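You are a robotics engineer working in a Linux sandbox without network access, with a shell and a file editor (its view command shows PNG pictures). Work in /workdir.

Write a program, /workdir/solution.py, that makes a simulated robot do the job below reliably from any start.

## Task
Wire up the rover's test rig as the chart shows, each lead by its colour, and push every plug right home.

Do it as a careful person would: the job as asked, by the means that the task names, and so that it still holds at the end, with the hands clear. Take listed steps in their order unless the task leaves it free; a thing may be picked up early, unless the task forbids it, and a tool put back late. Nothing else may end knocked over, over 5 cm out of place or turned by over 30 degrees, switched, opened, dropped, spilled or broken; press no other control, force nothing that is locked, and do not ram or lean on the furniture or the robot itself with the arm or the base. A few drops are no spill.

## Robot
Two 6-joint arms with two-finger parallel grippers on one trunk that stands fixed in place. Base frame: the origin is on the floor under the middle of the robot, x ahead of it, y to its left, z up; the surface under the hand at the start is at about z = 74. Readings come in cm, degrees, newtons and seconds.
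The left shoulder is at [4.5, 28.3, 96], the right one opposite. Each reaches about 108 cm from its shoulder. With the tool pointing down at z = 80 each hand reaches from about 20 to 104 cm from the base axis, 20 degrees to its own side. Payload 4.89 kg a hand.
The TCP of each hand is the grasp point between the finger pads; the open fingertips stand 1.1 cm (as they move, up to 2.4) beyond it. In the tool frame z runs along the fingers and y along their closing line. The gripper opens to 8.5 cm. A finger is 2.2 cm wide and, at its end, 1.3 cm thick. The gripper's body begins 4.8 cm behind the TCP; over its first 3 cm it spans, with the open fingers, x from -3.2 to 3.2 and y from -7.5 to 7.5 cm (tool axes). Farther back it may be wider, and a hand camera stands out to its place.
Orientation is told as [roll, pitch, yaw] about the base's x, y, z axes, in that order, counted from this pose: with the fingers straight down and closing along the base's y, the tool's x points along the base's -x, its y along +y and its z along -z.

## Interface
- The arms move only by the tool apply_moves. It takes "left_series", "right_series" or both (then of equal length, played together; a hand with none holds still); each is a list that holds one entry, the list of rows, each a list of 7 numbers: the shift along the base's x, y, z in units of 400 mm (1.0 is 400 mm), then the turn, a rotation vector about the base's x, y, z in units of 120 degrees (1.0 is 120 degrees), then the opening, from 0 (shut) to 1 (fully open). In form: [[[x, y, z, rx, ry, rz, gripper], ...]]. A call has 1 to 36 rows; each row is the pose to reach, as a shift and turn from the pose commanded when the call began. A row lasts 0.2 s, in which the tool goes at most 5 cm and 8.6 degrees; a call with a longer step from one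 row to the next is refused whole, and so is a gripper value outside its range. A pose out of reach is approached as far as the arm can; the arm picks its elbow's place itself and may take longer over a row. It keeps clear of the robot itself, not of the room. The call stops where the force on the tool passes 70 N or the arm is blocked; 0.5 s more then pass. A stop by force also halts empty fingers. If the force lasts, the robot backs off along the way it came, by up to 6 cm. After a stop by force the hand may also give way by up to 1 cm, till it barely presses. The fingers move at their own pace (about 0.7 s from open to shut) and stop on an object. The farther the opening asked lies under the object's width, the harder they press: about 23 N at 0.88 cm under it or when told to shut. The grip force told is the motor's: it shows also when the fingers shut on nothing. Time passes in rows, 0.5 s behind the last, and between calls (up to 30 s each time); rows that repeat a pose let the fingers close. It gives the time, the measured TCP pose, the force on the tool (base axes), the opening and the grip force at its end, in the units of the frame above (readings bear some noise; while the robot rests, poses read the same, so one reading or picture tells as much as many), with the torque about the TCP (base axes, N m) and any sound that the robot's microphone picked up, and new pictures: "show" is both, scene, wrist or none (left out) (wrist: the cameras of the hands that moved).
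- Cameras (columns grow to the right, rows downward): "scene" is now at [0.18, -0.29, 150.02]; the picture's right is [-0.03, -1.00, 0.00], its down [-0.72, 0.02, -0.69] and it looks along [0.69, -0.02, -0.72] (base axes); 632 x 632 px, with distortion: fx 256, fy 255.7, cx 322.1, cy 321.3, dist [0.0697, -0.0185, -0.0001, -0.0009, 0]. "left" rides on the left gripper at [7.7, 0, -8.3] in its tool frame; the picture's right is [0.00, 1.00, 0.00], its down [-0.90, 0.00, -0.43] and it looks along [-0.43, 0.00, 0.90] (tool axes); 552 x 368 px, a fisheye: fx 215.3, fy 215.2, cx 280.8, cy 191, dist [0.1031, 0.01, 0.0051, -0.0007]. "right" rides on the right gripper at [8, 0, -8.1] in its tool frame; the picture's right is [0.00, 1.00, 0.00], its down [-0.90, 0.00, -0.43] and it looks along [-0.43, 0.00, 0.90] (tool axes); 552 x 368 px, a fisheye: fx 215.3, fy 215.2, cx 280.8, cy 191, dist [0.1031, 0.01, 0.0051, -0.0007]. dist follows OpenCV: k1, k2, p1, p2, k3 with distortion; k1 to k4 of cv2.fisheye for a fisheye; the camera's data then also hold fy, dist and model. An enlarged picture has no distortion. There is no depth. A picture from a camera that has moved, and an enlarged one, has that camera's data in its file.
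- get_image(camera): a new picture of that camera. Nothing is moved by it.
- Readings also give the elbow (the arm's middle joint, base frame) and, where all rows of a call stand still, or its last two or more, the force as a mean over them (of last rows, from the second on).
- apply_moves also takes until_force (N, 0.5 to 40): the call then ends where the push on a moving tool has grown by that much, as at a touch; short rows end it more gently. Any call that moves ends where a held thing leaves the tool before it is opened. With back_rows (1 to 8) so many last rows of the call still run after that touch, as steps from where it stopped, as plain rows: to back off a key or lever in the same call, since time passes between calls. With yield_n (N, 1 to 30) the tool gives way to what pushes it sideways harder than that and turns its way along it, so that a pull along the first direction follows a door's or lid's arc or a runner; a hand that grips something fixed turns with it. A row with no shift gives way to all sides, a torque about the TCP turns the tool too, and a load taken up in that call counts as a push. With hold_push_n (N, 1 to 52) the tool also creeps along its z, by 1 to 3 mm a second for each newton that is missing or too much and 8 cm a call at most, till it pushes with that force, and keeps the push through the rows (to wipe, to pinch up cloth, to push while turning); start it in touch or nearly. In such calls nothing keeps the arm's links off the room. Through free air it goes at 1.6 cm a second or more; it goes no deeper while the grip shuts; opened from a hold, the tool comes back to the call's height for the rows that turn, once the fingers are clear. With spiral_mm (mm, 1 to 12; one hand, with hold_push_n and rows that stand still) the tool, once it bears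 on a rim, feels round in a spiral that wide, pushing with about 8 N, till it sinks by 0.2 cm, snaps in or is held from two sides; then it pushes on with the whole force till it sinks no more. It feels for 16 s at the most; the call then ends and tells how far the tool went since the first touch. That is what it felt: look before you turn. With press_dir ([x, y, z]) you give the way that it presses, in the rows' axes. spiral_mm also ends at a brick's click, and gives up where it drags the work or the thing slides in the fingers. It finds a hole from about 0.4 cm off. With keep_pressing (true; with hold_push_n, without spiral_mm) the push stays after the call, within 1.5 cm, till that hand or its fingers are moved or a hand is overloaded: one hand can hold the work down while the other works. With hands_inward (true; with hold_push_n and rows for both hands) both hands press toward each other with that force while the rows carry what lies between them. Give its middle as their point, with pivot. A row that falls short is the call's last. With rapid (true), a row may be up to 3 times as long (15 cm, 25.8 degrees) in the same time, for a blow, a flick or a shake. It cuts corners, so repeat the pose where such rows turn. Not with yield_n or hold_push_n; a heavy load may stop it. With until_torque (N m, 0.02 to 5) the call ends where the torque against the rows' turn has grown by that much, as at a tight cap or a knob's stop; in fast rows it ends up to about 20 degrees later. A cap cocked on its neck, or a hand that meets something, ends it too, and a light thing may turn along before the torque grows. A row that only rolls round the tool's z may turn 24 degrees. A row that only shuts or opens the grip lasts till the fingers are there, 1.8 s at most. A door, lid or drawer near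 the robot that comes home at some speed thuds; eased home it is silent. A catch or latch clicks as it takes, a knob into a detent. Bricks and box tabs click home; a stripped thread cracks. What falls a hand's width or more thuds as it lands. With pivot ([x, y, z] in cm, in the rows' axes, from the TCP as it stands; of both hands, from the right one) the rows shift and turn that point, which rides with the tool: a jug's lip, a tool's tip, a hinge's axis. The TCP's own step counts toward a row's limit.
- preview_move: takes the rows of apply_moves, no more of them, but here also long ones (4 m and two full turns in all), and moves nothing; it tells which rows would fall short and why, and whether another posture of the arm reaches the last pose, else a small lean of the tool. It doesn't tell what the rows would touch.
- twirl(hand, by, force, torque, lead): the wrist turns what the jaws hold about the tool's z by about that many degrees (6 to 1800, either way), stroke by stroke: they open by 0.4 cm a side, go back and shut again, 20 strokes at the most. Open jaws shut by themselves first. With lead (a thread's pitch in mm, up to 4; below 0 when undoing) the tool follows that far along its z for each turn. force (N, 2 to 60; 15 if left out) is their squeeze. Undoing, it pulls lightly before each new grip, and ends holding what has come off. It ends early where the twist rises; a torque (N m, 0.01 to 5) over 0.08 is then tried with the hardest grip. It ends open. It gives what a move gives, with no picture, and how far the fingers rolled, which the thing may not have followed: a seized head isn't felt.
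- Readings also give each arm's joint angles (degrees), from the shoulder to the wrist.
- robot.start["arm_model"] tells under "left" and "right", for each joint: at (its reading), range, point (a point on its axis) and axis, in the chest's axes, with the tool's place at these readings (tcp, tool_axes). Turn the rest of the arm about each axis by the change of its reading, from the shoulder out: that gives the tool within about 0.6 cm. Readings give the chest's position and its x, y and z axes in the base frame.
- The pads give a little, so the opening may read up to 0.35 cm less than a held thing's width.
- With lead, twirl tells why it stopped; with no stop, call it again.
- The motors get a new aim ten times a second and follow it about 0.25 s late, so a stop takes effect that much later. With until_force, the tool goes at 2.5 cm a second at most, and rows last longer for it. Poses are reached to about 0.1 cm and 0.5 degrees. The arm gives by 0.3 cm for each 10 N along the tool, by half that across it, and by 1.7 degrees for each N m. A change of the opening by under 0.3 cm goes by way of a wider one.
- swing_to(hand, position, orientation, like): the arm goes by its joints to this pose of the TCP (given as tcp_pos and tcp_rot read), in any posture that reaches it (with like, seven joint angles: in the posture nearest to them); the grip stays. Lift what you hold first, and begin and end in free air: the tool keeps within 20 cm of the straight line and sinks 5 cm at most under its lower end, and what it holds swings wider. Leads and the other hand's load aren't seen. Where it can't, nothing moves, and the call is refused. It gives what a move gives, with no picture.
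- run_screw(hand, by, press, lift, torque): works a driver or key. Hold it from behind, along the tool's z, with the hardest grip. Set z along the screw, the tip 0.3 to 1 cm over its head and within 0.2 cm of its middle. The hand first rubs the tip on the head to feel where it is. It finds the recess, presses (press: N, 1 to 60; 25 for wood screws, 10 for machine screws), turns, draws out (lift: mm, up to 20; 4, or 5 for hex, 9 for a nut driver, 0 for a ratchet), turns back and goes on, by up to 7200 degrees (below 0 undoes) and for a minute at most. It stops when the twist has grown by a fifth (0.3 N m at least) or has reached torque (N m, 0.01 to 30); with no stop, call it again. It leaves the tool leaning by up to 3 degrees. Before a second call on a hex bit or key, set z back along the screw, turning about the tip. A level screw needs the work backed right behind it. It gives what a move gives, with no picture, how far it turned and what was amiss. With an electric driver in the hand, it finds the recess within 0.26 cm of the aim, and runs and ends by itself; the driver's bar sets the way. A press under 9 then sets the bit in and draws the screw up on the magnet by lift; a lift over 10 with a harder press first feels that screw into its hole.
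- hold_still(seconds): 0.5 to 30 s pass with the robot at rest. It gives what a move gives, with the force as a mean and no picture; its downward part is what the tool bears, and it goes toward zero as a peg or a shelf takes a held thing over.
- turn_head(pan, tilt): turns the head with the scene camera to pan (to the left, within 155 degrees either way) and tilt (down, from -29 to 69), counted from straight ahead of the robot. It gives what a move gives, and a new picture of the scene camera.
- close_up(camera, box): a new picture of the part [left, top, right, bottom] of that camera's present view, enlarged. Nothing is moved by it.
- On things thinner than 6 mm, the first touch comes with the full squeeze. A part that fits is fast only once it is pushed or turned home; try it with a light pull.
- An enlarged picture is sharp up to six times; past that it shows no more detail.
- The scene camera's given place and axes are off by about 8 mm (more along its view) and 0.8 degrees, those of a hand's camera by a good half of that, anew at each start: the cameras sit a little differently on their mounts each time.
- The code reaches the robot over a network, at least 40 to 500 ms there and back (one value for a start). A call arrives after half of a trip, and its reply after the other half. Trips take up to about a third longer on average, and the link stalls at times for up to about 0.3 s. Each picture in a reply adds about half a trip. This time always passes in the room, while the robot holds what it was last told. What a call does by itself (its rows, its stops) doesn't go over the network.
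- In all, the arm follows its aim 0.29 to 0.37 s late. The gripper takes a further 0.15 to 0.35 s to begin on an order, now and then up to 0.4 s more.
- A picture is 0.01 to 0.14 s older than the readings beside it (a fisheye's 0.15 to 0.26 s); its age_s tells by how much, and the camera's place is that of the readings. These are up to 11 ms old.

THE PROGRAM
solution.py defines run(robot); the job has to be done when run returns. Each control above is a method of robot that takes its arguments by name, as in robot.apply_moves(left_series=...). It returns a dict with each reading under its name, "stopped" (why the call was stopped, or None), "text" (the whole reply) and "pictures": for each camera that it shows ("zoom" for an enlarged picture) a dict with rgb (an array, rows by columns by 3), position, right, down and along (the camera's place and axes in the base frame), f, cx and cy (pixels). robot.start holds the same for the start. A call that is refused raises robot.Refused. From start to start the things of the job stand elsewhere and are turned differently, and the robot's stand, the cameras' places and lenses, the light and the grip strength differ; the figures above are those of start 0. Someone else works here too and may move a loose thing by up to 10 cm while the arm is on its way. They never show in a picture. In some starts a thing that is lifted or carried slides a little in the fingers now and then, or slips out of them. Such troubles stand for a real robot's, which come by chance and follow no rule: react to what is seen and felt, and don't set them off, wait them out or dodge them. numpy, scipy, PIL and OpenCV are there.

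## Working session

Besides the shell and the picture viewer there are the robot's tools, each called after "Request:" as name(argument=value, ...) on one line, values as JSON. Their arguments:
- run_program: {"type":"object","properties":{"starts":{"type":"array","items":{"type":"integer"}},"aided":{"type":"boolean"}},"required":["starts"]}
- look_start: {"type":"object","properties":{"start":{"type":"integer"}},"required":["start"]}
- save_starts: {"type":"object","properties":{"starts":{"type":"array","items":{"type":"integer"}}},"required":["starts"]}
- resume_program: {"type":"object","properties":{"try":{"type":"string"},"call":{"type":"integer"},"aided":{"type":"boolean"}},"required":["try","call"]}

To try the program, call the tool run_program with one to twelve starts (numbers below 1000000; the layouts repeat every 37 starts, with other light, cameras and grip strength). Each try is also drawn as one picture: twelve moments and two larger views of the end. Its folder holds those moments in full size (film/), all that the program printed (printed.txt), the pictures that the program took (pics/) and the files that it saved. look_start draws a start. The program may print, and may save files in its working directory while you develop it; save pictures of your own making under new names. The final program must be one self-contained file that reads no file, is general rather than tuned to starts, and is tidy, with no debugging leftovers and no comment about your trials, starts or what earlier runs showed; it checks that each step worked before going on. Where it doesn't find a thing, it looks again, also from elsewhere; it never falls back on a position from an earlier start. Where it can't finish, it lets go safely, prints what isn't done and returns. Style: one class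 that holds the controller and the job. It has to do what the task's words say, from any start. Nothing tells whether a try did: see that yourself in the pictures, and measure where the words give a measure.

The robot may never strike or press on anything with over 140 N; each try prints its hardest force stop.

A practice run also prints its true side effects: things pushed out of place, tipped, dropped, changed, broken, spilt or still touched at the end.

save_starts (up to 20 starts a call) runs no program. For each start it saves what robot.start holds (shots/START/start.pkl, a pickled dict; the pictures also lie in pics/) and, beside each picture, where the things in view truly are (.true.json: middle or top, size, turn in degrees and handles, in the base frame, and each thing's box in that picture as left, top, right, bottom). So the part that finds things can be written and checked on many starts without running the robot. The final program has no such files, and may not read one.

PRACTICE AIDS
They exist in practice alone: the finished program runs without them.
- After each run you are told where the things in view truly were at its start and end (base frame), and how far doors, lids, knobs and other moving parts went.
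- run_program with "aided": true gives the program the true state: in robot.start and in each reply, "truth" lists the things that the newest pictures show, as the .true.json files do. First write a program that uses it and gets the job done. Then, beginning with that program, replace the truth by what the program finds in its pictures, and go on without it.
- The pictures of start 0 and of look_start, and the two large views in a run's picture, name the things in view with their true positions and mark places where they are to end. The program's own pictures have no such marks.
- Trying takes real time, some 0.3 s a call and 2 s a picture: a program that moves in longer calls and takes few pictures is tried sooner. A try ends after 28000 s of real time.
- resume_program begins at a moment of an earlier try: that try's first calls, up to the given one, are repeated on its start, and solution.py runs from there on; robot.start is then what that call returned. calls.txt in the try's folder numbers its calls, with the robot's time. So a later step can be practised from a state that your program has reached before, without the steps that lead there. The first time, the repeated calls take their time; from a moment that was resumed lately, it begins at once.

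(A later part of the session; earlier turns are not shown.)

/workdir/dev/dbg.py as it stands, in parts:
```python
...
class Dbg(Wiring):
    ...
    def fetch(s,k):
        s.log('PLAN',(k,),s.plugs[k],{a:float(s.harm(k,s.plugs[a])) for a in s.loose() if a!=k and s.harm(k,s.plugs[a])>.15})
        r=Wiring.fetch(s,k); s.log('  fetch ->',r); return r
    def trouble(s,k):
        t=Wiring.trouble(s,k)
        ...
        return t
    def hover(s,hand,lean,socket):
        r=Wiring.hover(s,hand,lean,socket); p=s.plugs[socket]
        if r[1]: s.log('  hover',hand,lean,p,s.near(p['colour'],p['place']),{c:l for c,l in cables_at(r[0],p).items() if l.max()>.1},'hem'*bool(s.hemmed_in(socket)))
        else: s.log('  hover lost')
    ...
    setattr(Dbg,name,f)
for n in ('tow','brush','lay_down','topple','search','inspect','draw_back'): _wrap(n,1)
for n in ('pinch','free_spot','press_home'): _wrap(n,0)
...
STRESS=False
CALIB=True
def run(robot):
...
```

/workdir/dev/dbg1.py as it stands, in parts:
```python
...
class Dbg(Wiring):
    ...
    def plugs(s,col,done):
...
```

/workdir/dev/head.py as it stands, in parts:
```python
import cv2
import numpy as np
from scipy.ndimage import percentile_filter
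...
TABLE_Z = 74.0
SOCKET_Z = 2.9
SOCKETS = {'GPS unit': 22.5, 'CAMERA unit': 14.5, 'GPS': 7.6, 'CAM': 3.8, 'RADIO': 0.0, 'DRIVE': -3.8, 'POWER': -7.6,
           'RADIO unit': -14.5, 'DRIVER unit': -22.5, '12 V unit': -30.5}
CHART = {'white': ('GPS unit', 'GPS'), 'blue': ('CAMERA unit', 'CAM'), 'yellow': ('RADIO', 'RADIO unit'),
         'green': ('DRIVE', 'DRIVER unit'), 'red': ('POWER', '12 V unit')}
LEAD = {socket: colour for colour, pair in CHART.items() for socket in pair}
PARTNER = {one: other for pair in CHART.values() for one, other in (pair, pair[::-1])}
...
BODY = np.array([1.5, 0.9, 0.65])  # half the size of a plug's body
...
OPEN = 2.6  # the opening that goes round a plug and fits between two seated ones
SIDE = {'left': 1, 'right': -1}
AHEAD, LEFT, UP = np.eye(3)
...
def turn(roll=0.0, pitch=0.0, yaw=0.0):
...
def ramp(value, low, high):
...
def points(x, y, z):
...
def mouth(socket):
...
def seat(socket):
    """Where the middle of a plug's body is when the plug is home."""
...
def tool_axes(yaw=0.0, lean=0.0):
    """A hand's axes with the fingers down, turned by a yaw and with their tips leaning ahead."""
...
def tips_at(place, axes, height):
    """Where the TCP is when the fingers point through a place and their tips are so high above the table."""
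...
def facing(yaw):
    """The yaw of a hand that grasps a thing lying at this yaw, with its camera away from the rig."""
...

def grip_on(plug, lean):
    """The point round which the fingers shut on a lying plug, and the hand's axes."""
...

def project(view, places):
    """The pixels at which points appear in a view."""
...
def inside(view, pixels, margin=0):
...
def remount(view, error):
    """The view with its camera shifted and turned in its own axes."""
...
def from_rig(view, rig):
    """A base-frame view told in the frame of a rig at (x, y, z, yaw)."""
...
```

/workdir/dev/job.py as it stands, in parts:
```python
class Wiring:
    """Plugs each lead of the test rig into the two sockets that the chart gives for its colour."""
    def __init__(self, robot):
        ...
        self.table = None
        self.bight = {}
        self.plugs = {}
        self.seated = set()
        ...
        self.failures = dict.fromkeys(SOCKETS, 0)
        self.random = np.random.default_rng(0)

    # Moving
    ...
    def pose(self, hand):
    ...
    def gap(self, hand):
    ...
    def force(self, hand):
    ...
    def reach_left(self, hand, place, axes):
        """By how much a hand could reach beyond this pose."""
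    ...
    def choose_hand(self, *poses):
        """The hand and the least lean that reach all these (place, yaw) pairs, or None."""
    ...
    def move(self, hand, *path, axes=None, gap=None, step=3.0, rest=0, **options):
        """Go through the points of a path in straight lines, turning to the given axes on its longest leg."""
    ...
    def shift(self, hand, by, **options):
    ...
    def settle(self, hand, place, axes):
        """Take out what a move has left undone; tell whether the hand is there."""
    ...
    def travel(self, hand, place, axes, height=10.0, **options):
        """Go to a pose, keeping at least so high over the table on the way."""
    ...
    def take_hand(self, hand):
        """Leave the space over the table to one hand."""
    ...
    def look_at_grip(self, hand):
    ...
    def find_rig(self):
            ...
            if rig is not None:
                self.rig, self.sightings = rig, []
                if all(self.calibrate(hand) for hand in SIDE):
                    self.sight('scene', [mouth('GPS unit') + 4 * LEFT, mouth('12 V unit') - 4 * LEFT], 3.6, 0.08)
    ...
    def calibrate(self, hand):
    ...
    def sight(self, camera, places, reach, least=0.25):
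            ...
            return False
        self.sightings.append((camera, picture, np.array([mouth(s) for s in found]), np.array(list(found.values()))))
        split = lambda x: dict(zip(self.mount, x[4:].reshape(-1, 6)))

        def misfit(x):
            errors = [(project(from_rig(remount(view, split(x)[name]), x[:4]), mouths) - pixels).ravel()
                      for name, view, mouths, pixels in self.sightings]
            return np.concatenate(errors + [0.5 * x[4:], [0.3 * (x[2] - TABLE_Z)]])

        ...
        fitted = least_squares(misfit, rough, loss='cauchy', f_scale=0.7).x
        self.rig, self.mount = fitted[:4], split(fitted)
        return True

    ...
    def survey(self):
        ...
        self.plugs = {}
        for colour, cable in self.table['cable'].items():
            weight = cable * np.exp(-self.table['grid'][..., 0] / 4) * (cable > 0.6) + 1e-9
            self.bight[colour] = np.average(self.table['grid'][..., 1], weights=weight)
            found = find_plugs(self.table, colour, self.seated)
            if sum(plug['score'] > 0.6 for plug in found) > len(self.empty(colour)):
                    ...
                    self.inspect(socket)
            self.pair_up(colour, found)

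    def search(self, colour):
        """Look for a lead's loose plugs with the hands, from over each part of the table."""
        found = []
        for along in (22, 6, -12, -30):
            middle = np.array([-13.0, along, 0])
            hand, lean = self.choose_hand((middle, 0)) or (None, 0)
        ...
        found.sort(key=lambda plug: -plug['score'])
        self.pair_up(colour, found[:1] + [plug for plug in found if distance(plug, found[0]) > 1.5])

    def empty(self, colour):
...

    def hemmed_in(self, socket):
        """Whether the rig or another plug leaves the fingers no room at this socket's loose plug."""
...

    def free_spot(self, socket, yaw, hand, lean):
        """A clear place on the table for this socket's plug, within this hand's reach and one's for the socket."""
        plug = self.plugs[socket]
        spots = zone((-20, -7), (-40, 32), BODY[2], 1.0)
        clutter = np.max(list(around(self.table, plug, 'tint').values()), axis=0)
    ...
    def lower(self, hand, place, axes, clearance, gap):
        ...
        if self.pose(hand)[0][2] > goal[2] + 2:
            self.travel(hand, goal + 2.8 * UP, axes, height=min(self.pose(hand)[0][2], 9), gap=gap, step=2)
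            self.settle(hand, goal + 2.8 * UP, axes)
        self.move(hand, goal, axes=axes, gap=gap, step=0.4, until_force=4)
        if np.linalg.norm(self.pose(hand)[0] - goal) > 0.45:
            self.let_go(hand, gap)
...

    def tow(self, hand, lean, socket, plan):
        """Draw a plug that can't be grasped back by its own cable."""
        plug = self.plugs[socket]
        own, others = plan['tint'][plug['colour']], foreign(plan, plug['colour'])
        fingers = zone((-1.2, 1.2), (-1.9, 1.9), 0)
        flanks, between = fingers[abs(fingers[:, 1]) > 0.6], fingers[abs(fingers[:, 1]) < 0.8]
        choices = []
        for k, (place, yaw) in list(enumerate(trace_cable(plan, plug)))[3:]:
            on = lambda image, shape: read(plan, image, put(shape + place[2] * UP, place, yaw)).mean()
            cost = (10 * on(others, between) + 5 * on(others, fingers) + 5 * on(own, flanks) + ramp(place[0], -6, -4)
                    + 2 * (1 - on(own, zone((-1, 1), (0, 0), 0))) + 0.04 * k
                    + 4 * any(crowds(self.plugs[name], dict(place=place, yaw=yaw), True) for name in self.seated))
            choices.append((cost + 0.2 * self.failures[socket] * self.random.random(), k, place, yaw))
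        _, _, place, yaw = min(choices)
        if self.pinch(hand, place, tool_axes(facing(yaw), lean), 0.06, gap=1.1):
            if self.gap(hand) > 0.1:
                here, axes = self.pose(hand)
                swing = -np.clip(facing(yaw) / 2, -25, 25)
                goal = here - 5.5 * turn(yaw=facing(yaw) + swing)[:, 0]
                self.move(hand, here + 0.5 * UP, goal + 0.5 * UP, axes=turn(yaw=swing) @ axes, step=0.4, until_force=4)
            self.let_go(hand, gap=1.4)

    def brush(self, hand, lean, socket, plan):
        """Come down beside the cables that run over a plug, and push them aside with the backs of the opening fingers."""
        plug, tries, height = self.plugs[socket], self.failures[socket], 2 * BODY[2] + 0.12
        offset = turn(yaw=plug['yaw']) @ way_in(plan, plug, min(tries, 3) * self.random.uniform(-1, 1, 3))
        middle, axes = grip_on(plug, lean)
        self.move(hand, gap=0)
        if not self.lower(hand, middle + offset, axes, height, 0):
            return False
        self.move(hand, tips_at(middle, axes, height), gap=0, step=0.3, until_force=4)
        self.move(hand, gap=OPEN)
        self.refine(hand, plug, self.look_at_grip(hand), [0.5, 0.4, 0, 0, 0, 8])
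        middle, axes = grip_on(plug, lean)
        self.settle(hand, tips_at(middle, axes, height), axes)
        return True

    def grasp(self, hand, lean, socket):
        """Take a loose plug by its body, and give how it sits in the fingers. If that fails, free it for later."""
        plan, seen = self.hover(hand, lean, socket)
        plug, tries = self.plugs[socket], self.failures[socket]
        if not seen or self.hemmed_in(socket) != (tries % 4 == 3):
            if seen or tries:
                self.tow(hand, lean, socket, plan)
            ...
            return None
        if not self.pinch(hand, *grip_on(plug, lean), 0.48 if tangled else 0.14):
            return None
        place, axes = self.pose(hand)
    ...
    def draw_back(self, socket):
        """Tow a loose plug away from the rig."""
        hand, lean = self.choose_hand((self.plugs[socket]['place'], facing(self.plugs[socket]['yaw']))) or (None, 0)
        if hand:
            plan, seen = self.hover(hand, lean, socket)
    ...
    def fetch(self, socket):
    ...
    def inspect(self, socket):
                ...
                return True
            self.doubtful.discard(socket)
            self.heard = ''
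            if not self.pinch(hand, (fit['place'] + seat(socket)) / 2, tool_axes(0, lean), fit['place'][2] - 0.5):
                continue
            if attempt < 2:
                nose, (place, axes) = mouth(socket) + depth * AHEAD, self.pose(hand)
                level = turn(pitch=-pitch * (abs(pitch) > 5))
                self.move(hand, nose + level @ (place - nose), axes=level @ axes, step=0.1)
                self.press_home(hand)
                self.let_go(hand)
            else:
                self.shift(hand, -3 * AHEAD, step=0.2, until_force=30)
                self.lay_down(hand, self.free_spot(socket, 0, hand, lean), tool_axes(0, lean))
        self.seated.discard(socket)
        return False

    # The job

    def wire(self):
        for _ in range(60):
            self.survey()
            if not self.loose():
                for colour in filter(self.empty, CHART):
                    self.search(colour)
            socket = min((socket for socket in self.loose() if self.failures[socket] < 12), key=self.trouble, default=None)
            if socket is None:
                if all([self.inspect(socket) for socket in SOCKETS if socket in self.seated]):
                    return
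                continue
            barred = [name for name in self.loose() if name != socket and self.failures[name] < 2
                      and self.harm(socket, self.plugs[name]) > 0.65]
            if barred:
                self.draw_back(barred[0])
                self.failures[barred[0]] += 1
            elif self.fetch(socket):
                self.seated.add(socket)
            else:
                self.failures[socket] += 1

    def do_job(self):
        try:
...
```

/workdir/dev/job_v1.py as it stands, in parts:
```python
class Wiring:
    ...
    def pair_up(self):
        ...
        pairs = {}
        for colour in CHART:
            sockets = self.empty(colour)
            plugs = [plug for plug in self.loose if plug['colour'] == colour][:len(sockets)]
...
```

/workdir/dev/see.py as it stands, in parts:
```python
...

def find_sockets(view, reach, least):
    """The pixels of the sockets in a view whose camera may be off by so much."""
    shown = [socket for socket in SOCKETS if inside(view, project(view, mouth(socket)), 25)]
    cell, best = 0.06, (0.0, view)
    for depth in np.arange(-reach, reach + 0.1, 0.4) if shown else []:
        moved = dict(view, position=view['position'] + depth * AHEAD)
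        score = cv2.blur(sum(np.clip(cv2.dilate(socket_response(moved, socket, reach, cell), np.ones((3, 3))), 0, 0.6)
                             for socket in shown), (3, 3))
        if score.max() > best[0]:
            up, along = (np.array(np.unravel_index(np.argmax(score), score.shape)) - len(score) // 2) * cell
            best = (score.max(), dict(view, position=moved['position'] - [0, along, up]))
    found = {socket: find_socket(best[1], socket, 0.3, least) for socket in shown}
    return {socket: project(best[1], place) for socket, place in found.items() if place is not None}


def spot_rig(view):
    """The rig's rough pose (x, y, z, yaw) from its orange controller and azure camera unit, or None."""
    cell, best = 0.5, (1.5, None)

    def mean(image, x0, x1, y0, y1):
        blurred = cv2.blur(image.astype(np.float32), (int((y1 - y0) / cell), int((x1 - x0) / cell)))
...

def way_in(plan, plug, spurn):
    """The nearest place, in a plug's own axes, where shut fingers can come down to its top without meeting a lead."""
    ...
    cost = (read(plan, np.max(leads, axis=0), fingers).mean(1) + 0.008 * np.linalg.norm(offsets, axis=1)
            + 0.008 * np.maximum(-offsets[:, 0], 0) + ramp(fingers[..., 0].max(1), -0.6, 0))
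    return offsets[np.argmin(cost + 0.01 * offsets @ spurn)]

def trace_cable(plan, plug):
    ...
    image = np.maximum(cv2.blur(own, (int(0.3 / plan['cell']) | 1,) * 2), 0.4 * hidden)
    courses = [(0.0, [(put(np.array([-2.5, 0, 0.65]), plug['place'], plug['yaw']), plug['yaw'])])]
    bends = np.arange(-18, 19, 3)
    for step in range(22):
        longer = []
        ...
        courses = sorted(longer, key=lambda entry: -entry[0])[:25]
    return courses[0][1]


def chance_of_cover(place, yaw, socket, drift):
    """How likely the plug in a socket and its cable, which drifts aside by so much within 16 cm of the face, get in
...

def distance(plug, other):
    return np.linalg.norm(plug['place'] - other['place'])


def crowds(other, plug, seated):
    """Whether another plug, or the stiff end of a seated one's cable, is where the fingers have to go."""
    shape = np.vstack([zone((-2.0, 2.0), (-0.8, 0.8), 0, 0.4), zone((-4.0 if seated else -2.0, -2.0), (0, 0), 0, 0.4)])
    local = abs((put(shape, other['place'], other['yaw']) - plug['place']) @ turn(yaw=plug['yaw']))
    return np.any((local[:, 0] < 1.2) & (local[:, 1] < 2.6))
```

View /workdir/dev/o4.png

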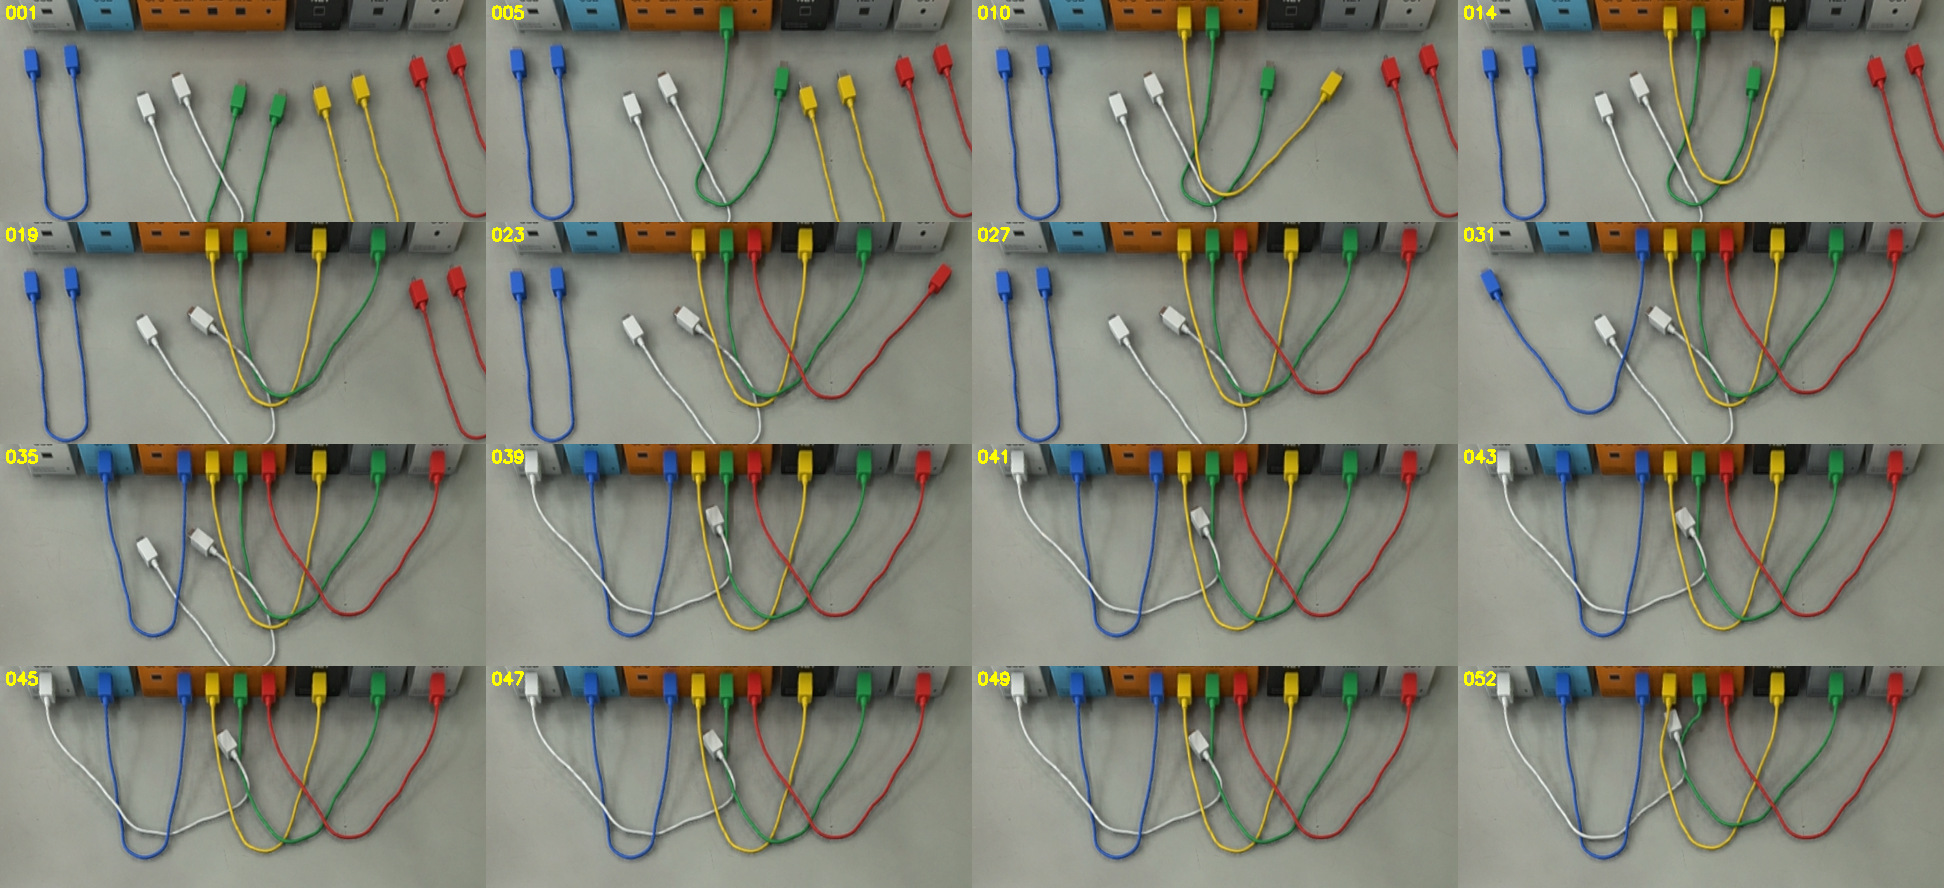

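View /workdir/dev/o.png

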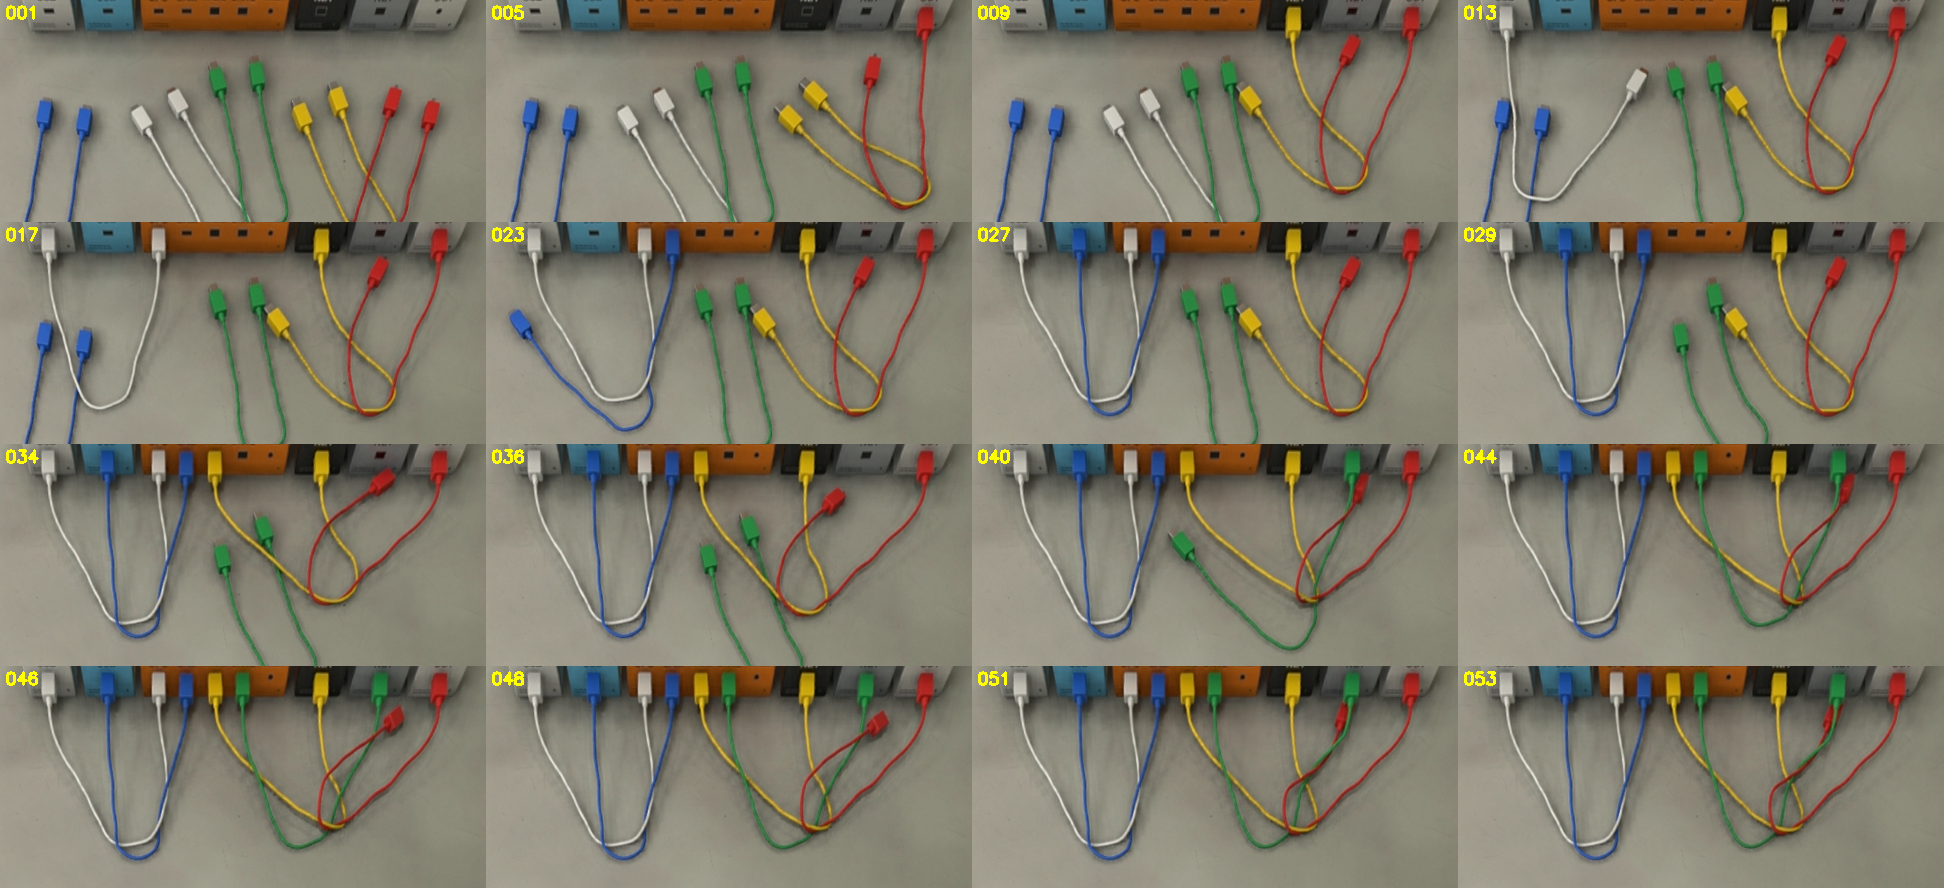

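```bash
cd /workdir/dev; python3 - <<'EOF'
import re
def sub(path, old, new, count=1):
    s=open(path).read()
    assert s.count(old)>=1, (path, old[:60])
    open(path,'w').write(s.replace(old,new) if count==0 else s.replace(old,new,count))
def between(path, start, end, new):
    s=open(path).read(); i=s.index(start); j=s.index(end,i) if end else len(s)
    open(path,'w').write(s[:i]+new+s[j:])

# head
sub('head.py','import cv2\n','from itertools import combinations, permutations\n\nimport cv2\n')
between('head.py','def grip_on(','def project(','')
sub('head.py',"SIDE = {","""GRIPS = [(along, across, twist) for along in (-0.12, -0.5, -0.9)  # where, on a plug, and how turned the fingers may be
         for across, twist in ((0, 0), (0.2, 0), (-0.2, 0), (0, 10), (0, -10))]
SIDE = {""")

# see
between('see.py','def find_sockets(','def spot_rig(','''def find_sockets(view, reach, least):
    """The pixels of the sockets in a view whose camera may be off by so much."""
    shown = [socket for socket in SOCKETS if inside(view, project(view, mouth(socket)), 25)]
    if not shown:
        return {}
    middle = np.mean([mouth(socket) for socket in shown], axis=0)
    cell, best = 0.06, (0.0, view)
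    for yaw in np.arange(-4.5, 4.6, 1.5) if reach > 1.5 else [0]:
        for depth in np.arange(-reach, reach + 0.1, 0.4):
            moved = from_rig(view, np.r_[middle - turn(yaw=yaw) @ middle - depth * AHEAD, yaw])
            score = cv2.blur(sum(np.clip(cv2.dilate(socket_response(moved, socket, reach, cell), np.ones((3, 3))), 0, 0.6)
                                 for socket in shown), (3, 3))
            if score.max() > best[0]:
                up, along = (np.array(np.unravel_index(np.argmax(score), score.shape)) - len(score) // 2) * cell
                best = (score.max(), dict(moved, position=moved['position'] - [0, along, up]))
    found = {socket: find_socket(best[1], socket, 0.3, least) for socket in shown}
    return {socket: project(best[1], place) for socket, place in found.items() if place is not None}


''')
sub('see.py',"def way_in(plan, plug, spurn):","def way_in(plan, plug, solids):")
sub('see.py',"""            + 0.008 * np.maximum(-offsets[:, 0], 0) + ramp(fingers[..., 0].max(1), -0.6, 0))
    return offsets[np.argmin(cost + 0.01 * offsets @ spurn)]""","""            + 0.008 * np.maximum(-offsets[:, 0], 0))
    cost += [slack(place, plug['yaw'], 0, solids) < 0 for place in put(offsets, plug['place'], plug['yaw'])]
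    return offsets[np.argmin(cost)]""")
sub('see.py',"""    courses = [(0.0, [(put(np.array([-2.5, 0, 0.65]), plug['place'], plug['yaw']), plug['yaw'])])]
    bends = np.arange(-18, 19, 3)
    for step in range(22):""","""    courses = [(-swing / 180, [(put(np.array([-2.5, 0, 0.65]), plug['place'], plug['yaw'] + swing), plug['yaw'] + swing)])
               for swing in (0, 180)]
    bends = np.arange(-18, 19, 3)
    for step in range(30):""")
sub('see.py',"    return courses[0][1]\n","    return [(place, (yaw + 180) % 360 - 180) for place, yaw in courses[0][1]]\n")
between('see.py','def chance_of_cover(',None,'''def distance(plug, other):
    return np.linalg.norm(plug['place'] - other['place'])


def slack(place, yaw, gap, solids):
    """How far fingers that come down round a place, with this yaw and opening, stay from the rig and from solid points."""
    local = abs((solids - place) @ turn(yaw=yaw))
    from_rig_face = -place[0] - abs(turn(yaw=yaw)[0, :2]) @ [1.6, 3.1 + gap / 2]
    return np.maximum(local[:, 0] - 1.1, local[:, 1] - 1.3 - gap / 2).min(initial=from_rig_face)


def crowding(socket, plug):
    """How much a plug in this socket threatens to hem in a loose plug, which may yet be dragged a few cm."""
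    x, y, _ = plug['place']
    closely_set = abs(SOCKETS[socket]) < 10
    return (1 + closely_set) * ramp(x, -16, -8) * np.exp(-((y - SOCKETS[socket]) / 4.5)**2)


def covering(socket, plug):
    """How likely the cable from this socket, with both of its ends plugged in, is to run over a loose plug."""
    back = np.arange(4, 19, 0.5)
    drift = (SOCKETS[PARTNER[socket]] - SOCKETS[socket]) * np.interp(back, [5, 10, 16, 19], [0, 0.08, 0.27, 0.5])
    local = abs((points(-back, SOCKETS[socket] + drift, 0) - plug['place']) @ turn(yaw=plug['yaw']))
    clear = np.maximum(local[:, 0] - 1.8, local[:, 1] - 2.0)
    return np.max(0.5 - 0.5 * np.tanh(clear / np.interp(back, [6, 10, 16], [0.6, 1.2, 3])))
''')

# job
J='job.py'
sub(J,"        self.bight = {}\n","")
sub(J,"        self.random = np.random.default_rng(0)\n","        self.drawn = dict.fromkeys(SOCKETS, 0)\n")
sub(J,"""                self.rig, self.sightings = rig, []
                if all(self.calibrate(hand) for hand in SIDE):""","""                self.rig, self.mount, self.sightings = rig, dict.fromkeys(self.mount, np.zeros(6)), []
                if all(self.calibrate(hand) for hand in SIDE) and len({s for *_, seen in self.sightings for s in seen}) > 7:""")
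sub(J,"""        self.sightings.append((camera, picture, np.array([mouth(s) for s in found]), np.array(list(found.values()))))
        split""","""        sightings = self.sightings + [(camera, picture, found)]
        split""")
sub(J,"""            errors = [(project(from_rig(remount(view, split(x)[name]), x[:4]), mouths) - pixels).ravel()
                      for name, view, mouths, pixels in self.sightings]
            return np.concatenate(errors + [0.5 * x[4:], [0.3 * (x[2] - TABLE_Z)]])""","""            errors = [project(from_rig(remount(view, split(x)[name]), x[:4]), [*map(mouth, seen)]) - [*seen.values()]
                      for name, view, seen in sightings]
            return np.r_[np.concatenate(errors).ravel(), 0.5 * x[4:], 0.3 * (x[2] - TABLE_Z)]""")
sub(J,"""        self.rig, self.mount = fitted[:4], split(fitted)
        return True""","""        if abs(split(fitted)[camera]).max() > (1.8 if camera in SIDE else 4):
            return False
        self.rig, self.mount, self.sightings = fitted[:4], split(fitted), sightings
        return True""")
sub(J,"""        for colour, cable in self.table['cable'].items():
            weight = cable * np.exp(-self.table['grid'][..., 0] / 4) * (cable > 0.6) + 1e-9
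            self.bight[colour] = np.average(self.table['grid'][..., 1], weights=weight)
            found""","""        for colour in CHART:
            found""")
sub(J,"""            self.pair_up(colour, found)

    def search(self, colour):
        \"\"\"Look for a lead's loose plugs with the hands, from over each part of the table.\"\"\"
        found = []
        for along in (22, 6, -12, -30):
""","""            self.pair_up(colour, found if len(found) >= len(self.empty(colour)) else self.search(colour, found))

    def search(self, colour, found):
        \"\"\"Look for a lead's loose plugs with the hands, from over each part of the table, and add them to those found.\"\"\"
        for along in (22, 6, -12, -30):
""")
sub(J,"""        self.pair_up(colour, found[:1] + [plug for plug in found if distance(plug, found[0]) > 1.5])""","""        return found[:1] + [plug for plug in found if distance(plug, found[0]) > 1.5]""")
between(J,"    def hemmed_in(","    def free_spot(",'''    def solids(self, socket):
        """Points of all plugs but this socket's, with the stiff ends of the seated ones' cables."""
        body, tail = zone((-1.5, 1.5), (-0.9, 0.9), 0, 0.3), lambda length: zone((-length, 2.3), (-0.3, 0.3), 0, 0.3)
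        shapes = [put(np.vstack([body, tail(3.7 if name in self.seated else 2.4)]), plug['place'], plug['yaw'])
                  for name, plug in self.plugs.items() if name != socket]
        return np.vstack([np.empty((0, 3)), *shapes])

    def best_grip(self, socket):
        """The place and yaw at which the fingers have most room round a loose plug, and the room they have."""
        plug, solids, offers = self.plugs[socket], self.solids(socket), []
        for along, across, twist in GRIPS:
            place, yaw = plug['place'] + turn(yaw=plug['yaw']) @ [along, across, 0], facing(plug['yaw']) + twist
            room = slack(place, yaw, OPEN, solids)
            offers.append((min(room, 0.3) + 0.2 * along - 0.4 * abs(across) - 0.012 * abs(twist), place, yaw, room))
        return max(offers, key=lambda offer: offer[0])[1:]

    def hemmed_in(self, socket):
        return self.best_grip(socket)[2] < -0.1

    def harm(self, first, later):
        """What speaks against plugging in the lead of one colour before that of another."""
        loose = lambda colour: [self.plugs[socket] for socket in self.loose() if LEAD[socket] == colour]
        cost = sum(crowding(socket, plug) + 0.5 * covering(socket, plug) for socket in self.empty(first) for plug in loose(later))
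        for plug in loose(first):
            cost += 0.6 * ramp(cables_at(self.table, plug)[later][0], 0.2, 0.7)
            cost += 0.3 * sum(distance(plug, other) < 3.2 for other in loose(later))
        return cost + 0.2 * min(self.failures[socket] for socket in self.empty(first))

    def risk_to_partner(self, socket):
        """How likely a lead's other end is to be hemmed in once this end is plugged in."""
        if PARTNER[socket] not in self.loose():
            return 0
        plug, other = self.plugs[socket], self.plugs[PARTNER[socket]]
        push = (SOCKETS[socket] - plug['place'][1]) * np.sign(other['place'][1] - plug['place'][1])
        return (sum(crowding(name, other) for name in self.seated | {socket}) + 0.5 * ramp(other['place'][0], -7, -4)
                + 0.08 * max(push, 0))

    def next_socket(self):
        """The socket to fill next, or None. A lead that is begun is finished before any other is touched."""
        hopeful = [socket for socket in self.loose() if self.failures[socket] < 12]
        hopeful = [socket for socket in hopeful if PARTNER[socket] in self.seated] or hopeful
        colours = [colour for colour in CHART if set(CHART[colour]).intersection(hopeful)]
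        harms = {pair: self.harm(*pair) for pair in permutations(colours, 2)}
        order = min(permutations(colours), key=lambda order: sum(harms[pair] for pair in combinations(order, 2)))
        return min((socket for socket in hopeful if LEAD[socket] == order[0]), default=None,
                   key=lambda name: self.risk_to_partner(name) + 0.3 * self.hemmed_in(name) + 0.2 * self.failures[name])

    def endangered(self, socket):
        """A loose plug near the rig that should be drawn back before this socket is filled, or None."""
        for name in sorted(self.loose(), key=lambda name: -self.plugs[name]['place'][0]):
            plug = self.plugs[name]
            risk = (self.risk_to_partner(socket) if name == PARTNER[socket]
                    else sum(crowding(empty, plug) for empty in self.empty(LEAD[socket])))
            if name != socket and plug['place'][0] > -8 and risk > 0.3 and self.drawn[name] < 3:
                return name
        return None

''')
sub(J,"spots = zone((-20, -7), (-40, 32), BODY[2], 1.0)","spots = zone((-20, -9), (-40, 32), BODY[2], 1.0)")
sub(J,"""            self.travel(hand, goal + 2.8 * UP, axes, height=min(self.pose(hand)[0][2], 9), gap=gap, step=2)
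            self.settle(hand, goal + 2.8 * UP, axes)
        self.move(hand, goal, axes=axes, gap=gap, step=0.4, until_force=4)
""","""            above = goal + 2.8 * UP
            if self.travel(hand, above, axes, height=min(self.pose(hand)[0][2], 9), gap=gap, step=0.5, until_force=8):
                self.settle(hand, above, axes)
        if np.linalg.norm((self.pose(hand)[0] - goal)[:2]) < 0.5 and np.linalg.norm(self.force(hand)) < 6:
            self.move(hand, goal, axes=axes, gap=gap, step=0.4, until_force=4)
""")
between(J,"    def tow(","    def grasp(",'''    def tow(self, hand, lean, socket, plan):
        """Draw a plug by its own cable away from the rig and the other plugs. Each new try takes hold farther from it."""
        plug, solids = self.plugs[socket], self.solids(socket)
        own, others = plan['tint'][plug['colour']], foreign(plan, plug['colour'])
        fingers = zone((-1.2, 1.2), (-1.9, 1.9), 0)
        flanks, between = fingers[abs(fingers[:, 1]) > 0.6], fingers[abs(fingers[:, 1]) < 0.8]
        choices = []
        for k, (place, yaw) in list(enumerate(trace_cable(plan, plug)))[3:]:
            on = lambda image, shape: read(plan, image, put(shape + place[2] * UP, place, yaw)).mean()
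            cost = (10 * on(others, between) + 5 * on(others, fingers) + 5 * on(own, flanks)
                    + 2 * (1 - on(own, zone((-1, 1), (0, 0), 0))) + 0.04 * abs(k - 9 * (self.failures[socket] % 4)))
            if slack(place, yaw, 1.4, solids) > 0.2 and self.reach_left(hand, place, tool_axes(facing(yaw), lean)) > 0:
                choices.append((cost, k, place, yaw))
        _, k, place, yaw = min(choices, default=(None,) * 4)
        if choices and self.pinch(hand, place, tool_axes(facing(yaw), lean), 0.06, gap=1.1):
            if self.gap(hand) > 0.1:
                here, axes = self.pose(hand)
                swing = -np.clip(facing(yaw) / 2, -25, 25)
                back = -turn(yaw=yaw + swing)[:, 0] * np.clip(plug['place'][0] + 11.5 + 0.1 * k, 4.5, 9)
                homeward = np.sign(SOCKETS[socket] - plug['place'][1])
                room = lambda by: min(slack(plug['place'] + by * LEFT, 0, OPEN, solids), 1) - 0.1 * abs(by) + 0.03 * by * homeward
                start = here + UP + max(np.arange(-4, 4.1, 0.5), key=room) * LEFT
                self.move(hand, here + UP, start + 0.4 * back, start + back, axes=turn(yaw=swing) @ axes, step=0.4, until_force=4)
                self.shift(hand, -0.7 * UP, step=0.3, until_force=3)
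            self.let_go(hand, gap=1.4)

    def brush(self, hand, lean, socket, plan):
        """Come down beside the cables that run over a plug, and push them aside with the backs of the opening fingers."""
        plug, height = self.plugs[socket], 2 * BODY[2] + 0.12
        middle, yaw, _ = self.best_grip(socket)
        entry = plug['place'] + turn(yaw=plug['yaw']) @ way_in(plan, plug, self.solids(socket))
        self.move(hand, gap=0)
        if not self.lower(hand, entry, tool_axes(yaw, lean), height, 0):
            return False
        self.move(hand, tips_at(middle, tool_axes(yaw, lean), height), gap=0, step=0.3, until_force=4)
        self.move(hand, gap=OPEN)
        self.refine(hand, plug, self.look_at_grip(hand), [0.5, 0.4, 0, 0, 0, 8])
        middle, yaw, _ = self.best_grip(socket)
        self.settle(hand, tips_at(middle, tool_axes(yaw, lean), height), tool_axes(yaw, lean))
        return True

''')
sub(J,"""        plug, tries = self.plugs[socket], self.failures[socket]
        if not seen or self.hemmed_in(socket) != (tries % 4 == 3):
""","""        plug, tries = self.plugs[socket], self.failures[socket]
        if not seen or self.hemmed_in(socket) or tries % 3 == 2:
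""")
sub(J,"""        if not self.pinch(hand, *grip_on(plug, lean), 0.48 if tangled else 0.14):
""","""        middle, yaw, _ = self.best_grip(socket)
        if not self.pinch(hand, middle, tool_axes(yaw, lean), 0.48 if tangled else 0.14):
""")
sub(J,'''        """Tow a loose plug away from the rig."""
''','''        """Tow a loose plug away from the rig."""
        self.drawn[socket] += 1
''')
between(J,"            self.doubtful.discard(socket)\n","    # The job",'''            self.doubtful.discard(socket)
            self.heard = ''
            if attempt == 2:
                self.unplug(socket)
            elif self.pinch(hand, (fit['place'] + seat(socket)) / 2, tool_axes(0, lean), fit['place'][2] - 0.5):
                nose, (place, axes) = mouth(socket) + depth * AHEAD, self.pose(hand)
                level = turn(pitch=-pitch * (abs(pitch) > 5))
                self.move(hand, nose + level @ (place - nose), axes=level @ axes, step=0.1)
                self.press_home(hand)
                self.let_go(hand)
        self.seated.discard(socket)
        return False

    def unplug(self, socket):
        """Take a plug out of its socket again and lay it down."""
        hand, lean = self.choose_hand((seat(socket), 0))
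        self.take_hand(hand)
        self.travel(hand, seat(socket) + 7 * UP, tool_axes(0, lean), gap=OPEN, step=4.5, rest=2)
        if self.pinch(hand, seat(socket), tool_axes(0, lean), SOCKET_Z - 0.5):
            doubtful = self.doubtful - {socket}
            if self.shift(hand, -3 * AHEAD, step=0.2, until_force=30):
                self.seated.discard(socket)
                self.doubtful = doubtful
                self.lay_down(hand, self.free_spot(socket, 0, hand, lean), tool_axes(0, lean))
            else:
                self.press_home(hand)
                self.let_go(hand)

    def make_room(self, socket):
        """Take out the seated plug that is most in the way of this socket's loose one."""
        plug = self.plugs[socket]
        nearest = min(self.seated, key=lambda name: distance(self.plugs[name], plug), default=None)
        if nearest and distance(self.plugs[nearest], plug) < 7:
            self.unplug(nearest)
            self.failures[nearest] = self.failures[socket] + 1

''')
between(J,"    def wire(","    def do_job(",'''    def wire(self):
        for _ in range(70):
            self.survey()
            socket = self.next_socket()
            if socket is None:
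                if all([self.inspect(socket) for socket in SOCKETS if socket in self.seated]):
                    return
            elif self.endangered(socket):
                self.draw_back(self.endangered(socket))
            elif self.fetch(socket):
                self.seated.add(socket)
            else:
                self.failures[socket] += 1
                if self.failures[socket] % 5 == 0:
                    self.make_room(socket)

''')
EOF
./mk.sh
```

```text
clean.py: 694
clean.py: 841
clean.py: 843
```

```bash
cd /workdir/dev; cat > ed.py <<'EOF'
def sub(path, old, new, count=1):
    s=open(path).read()
    assert s.count(old)>=1, (path, old[:60])
    open(path,'w').write(s.replace(old,new) if count==0 else s.replace(old,new,count))
def between(path, start, end, new):
    s=open(path).read(); i=s.index(start); j=s.index(end,i) if end else len(s)
    open(path,'w').write(s[:i]+new+s[j:])
J='job.py'
EOF
python3 - <<'EOF'
exec(open('ed.py').read())
between(J,"    def harm(","    def risk_to_partner(",'''    def harm(self, first, later):
        """What speaks against plugging in the lead of one colour before that of another."""
        own, others = ([self.plugs[socket] for socket in self.loose() if LEAD[socket] == colour] for colour in (first, later))
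        cost = sum(crowding(socket, plug) + 0.5 * covering(socket, plug) for socket in self.empty(first) for plug in others)
        for plug in own:
            cost += 0.6 * ramp(cables_at(self.table, plug)[later][0], 0.2, 0.7)
            cost += 0.3 * sum(distance(plug, other) < 3.2 for other in others)
        return cost + 0.2 * min(self.failures[socket] for socket in CHART[first]) + 2 - len(own)

''')
sub(J,"""        hopeful = [socket for socket in hopeful if PARTNER[socket] in self.seated] or hopeful
""","""        begun = [socket for socket in hopeful if PARTNER[socket] in self.seated]
        if begun or not hopeful:
            return max(begun, key=self.failures.get, default=None)
""")
sub(J,"""if LEAD[socket] == order[0]), default=None,
                   key=lambda name: self.risk_to_partner(name) + 0.3 * self.hemmed_in(name) + 0.2 * self.failures[name])""","""if LEAD[socket] == order[0]),
                   key=lambda name: self.risk_to_partner(name) + 0.3 * self.hemmed_in(name) + 0.1 * self.failures[name])""")
between(J,"                here, axes = self.pose(hand)\n                swing","            self.let_go(hand, gap=1.4)",'''                self.pull(hand, socket, yaw, np.clip(plug['place'][0] + 11.5 + 0.1 * k, 4.5, 9))
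''')
sub(J,"    def brush(",'''    def pull(self, hand, socket, yaw, length):
        """Pull a pinched cable that lies at this yaw backward, and aside to where its plug has room."""
        place, solids = self.plugs[socket]['place'], self.solids(socket)
        homeward = np.sign(SOCKETS[socket] - place[1])
        aside = max(np.arange(-4, 4.1, 0.5) * homeward,
                    key=lambda by: min(slack(place + by * LEFT, 0, OPEN, solids), 1) - 0.1 * abs(by) + 0.03 * by * homeward)
        here, axes = self.pose(hand)
        swing = -np.clip(yaw / 2, -25, 25)
        start, back = here + UP + aside * LEFT, -length * turn(yaw=np.clip(yaw, -90, 90) + swing)[:, 0]
        self.move(hand, here + UP, start + 0.4 * back, start + back, axes=turn(yaw=swing) @ axes, step=0.4, until_force=4)
        self.shift(hand, -0.7 * UP, step=0.3, until_force=3)

    def brush(''')
sub(J,"or tries % 3 == 2:","or tries % 6 == 2:")
between(J,"    def make_room(","    # The job",'''    def in_the_way(self, socket):
        """A seated plug that has to come out because this socket's plug can't be got past it, or None."""
        plug = self.plugs[socket]
        nearest = min(self.seated, key=lambda name: distance(self.plugs[name], plug), default=None)
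        stuck = self.failures[socket] % 6 >= (3 if self.hemmed_in(socket) else 5)
        return nearest if nearest and stuck and distance(self.plugs[nearest], plug) < 7 else None

''')
between(J,"            elif self.endangered(socket):","    def do_job(",'''            elif self.endangered(socket):
                self.draw_back(self.endangered(socket))
            elif self.in_the_way(socket):
                self.unplug(self.in_the_way(socket))
                self.failures[socket] += 1
            elif self.fetch(socket):
                self.seated.add(socket)
            else:
                self.failures[socket] += 1

''')
D='dbg.py'
sub(D,"{a:float(s.harm(k,s.plugs[a])) for a in s.loose() if a!=k and s.harm(k,s.plugs[a])>.15})","{'risk':float(s.risk_to_partner(k)),'room':float(s.best_grip(k)[2])})")
between(D,"    def trouble(","    def hover(",'''    def harm(s,a,b): return Wiring.harm(s,b,a) if STRESS else Wiring.harm(s,a,b)
    def endangered(s,k): return None if STRESS else Wiring.endangered(s,k)
''')
sub(D,"'hem'*bool(s.hemmed_in(socket)))","'hem'*bool(s.hemmed_in(socket)),'grip',(s.best_grip(socket)[0]-p['place'])@turn(yaw=p['yaw']),float(s.best_grip(socket)[1]),float(s.best_grip(socket)[2]))")
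sub(D,"'inspect','draw_back')","'inspect','draw_back','unplug','pull')")
sub(D,"CALIB=True","CALIB=False")
EOF
./mk.sh; cat acts.py; cat lib.py
```

```text
clean.py: 693
import sys,re
def acts(run):
    out=[]; cur=None
    for l in open('/workdir/runs/%s/log.txt'%run):
        m=re.search(r'pic (\d+) survey',l)
        if m: cur=[m.group(1)]; out.append(cur); continue
        if cur is None: continue
        b=re.sub(r' +',' ',l.split(None,2)[2].strip()) if len(l.split(None,2))>2 else ''
        if b.startswith('PLAN'): cur.append(re.sub(r'\[ ','[',b[5:]).replace(' None',''))
        elif b.startswith('hover'): cur.append('hov'+(b[b.index('{'):] if '{' in b else ' lost'))
        elif b.startswith('FETCH') and 'False' in b: cur.append(b)
        elif b.startswith(('UNPLUG','TOPPLE','SEARCH','DRAW_BACK')): cur.append(b)
        elif b.startswith('way'): cur.append(b)
        elif b.startswith('brush ->'): cur.append('brush='+b[9:10])
        elif b.startswith('TOW'): cur.append('TOW')
        elif b.startswith('tow ->'): cur.append('tow='+b[7:])
        elif b.startswith('pinch'): m=re.search(r'-> (\w+) ([\d.]+)',b); cur.append('p%s%s'%(m.group(1)[0],m.group(2)))
        elif b.startswith('free_spot'): cur.append('spot'+b[b.index('->')+2:].replace(' 0.65',''))
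        elif b.startswith('inspect') and 'False' in b: cur.append('inspFalse')
        elif b.startswith('mv') and ('force:6' in b or 'force:30' in b or 'thud' in b or 'pop' in b or 'spiral' in b or 'force:8' in b):
            cur.append('<%s%s>'%(re.search(r'\{(.*?)\}',b).group(1).replace('until_force:','F'),''.join(' '+w for w in ('STOP'*('stopped' in b),'pop'*('pop' in b),'thud'*('thud' in b),'snap'*('snap' in b)) if w)))
        elif b.startswith('press_home'): cur.append('HOME' if 'True' in b else 'NOSNAP')
    return out
if __name__=='__main__':
    A=acts(sys.argv[1]); A=eval('A[%s]'%sys.argv[2]) if len(sys.argv)>2 else A
    for a in A: print(' '.join(a)[:330])
import numpy as np, cv2, json
def load(path):
    p=json.load(open(path+'.json'))
    for k in ('position','right','down','along','dist'):
        if k in p: p[k]=np.array(p[k],float)
    p['rgb']=cv2.imread(path+'.png')[...,::-1].copy()
    return p
def Rc(p):
    R=np.array([p['right'],p['down'],p['along']]); U,_,V=np.linalg.svd(R); return U@V
def rays(p,uv):
    uv=np.atleast_2d(np.array(uv,float))
    K=np.array([[p['f'],0,p['cx']],[0,p.get('fy',p['f']),p['cy']],[0,0,1]])
    if p.get('model')=='fisheye': n=cv2.fisheye.undistortPoints(uv[None],K,p['dist'])[0]
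    elif 'dist' in p: n=cv2.undistortPoints(uv[None],K,p['dist'])[:,0]
    else: n=(uv-[p['cx'],p['cy']])/p['f']
    d=np.c_[n,np.ones(len(n))]@Rc(p); return d/np.linalg.norm(d,axis=1)[:,None]
def onplane(p,uv,val,ax=2):
    d=rays(p,uv); t=(val-p['position'][ax])/d[:,ax]; return p['position']+d*t[:,None]
def proj(p,X):
    X=np.atleast_2d(X); c=(X-p['position'])@Rc(p).T
    x,y=c[:,0]/c[:,2],c[:,1]/c[:,2]
    if p.get('model')=='fisheye':
        r=np.hypot(c[:,0],c[:,1])+1e-12; th=np.arctan2(r,c[:,2]); k=p['dist']
        td=th*(1+k[0]*th**2+k[1]*th**4+k[2]*th**6+k[3]*th**8); x,y=c[:,0]/r*td,c[:,1]/r*td
    elif 'dist' in p:
        k=p['dist']; r2=x*x+y*y; s=1+k[0]*r2+k[1]*r2**2+k[4]*r2**3
        x,y=x*s+2*k[2]*x*y+k[3]*(r2+2*x*x), y*s+k[2]*(r2+2*y*y)+2*k[3]*x*y
    return np.c_[x*p['f']+p['cx'],y*p.get('fy',p['f'])+p['cy']]
import pickle
def pk(path): return pickle.load(open(path,'rb'))
def sheet(ims,out,cols=3,size=None,labels=None):
    T=[]
    for i,im in enumerate(ims):
        im=np.ascontiguousarray(im)
        if im.ndim==2: im=np.dstack([im]*3)
        if size: im=cv2.resize(im,size,interpolation=cv2.INTER_AREA)
        else: im=im.copy()
        cv2.putText(im,str(labels[i] if labels else i),(5,18),0,.55,(255,255,0),2)
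        T.append(im)
    H=max(t.shape[0] for t in T); W=max(t.shape[1] for t in T)
    T=[cv2.copyMakeBorder(t,0,H-t.shape[0],0,W-t.shape[1],0) for t in T]
    while len(T)%cols: T.append(np.zeros_like(T[0]))
    cv2.imwrite(out,np.vstack([np.hstack(T[i:i+cols]) for i in range(0,len(T),cols)])[...,::-1])
import glob,os
def lv(f):
    d=pk(f); d['rgb']=cv2.imdecode(d['rgb'],1); return d
def files(run,pat): return sorted(glob.glob(f'/workdir/runs/{run}*/*{pat}*.pkl'))
```

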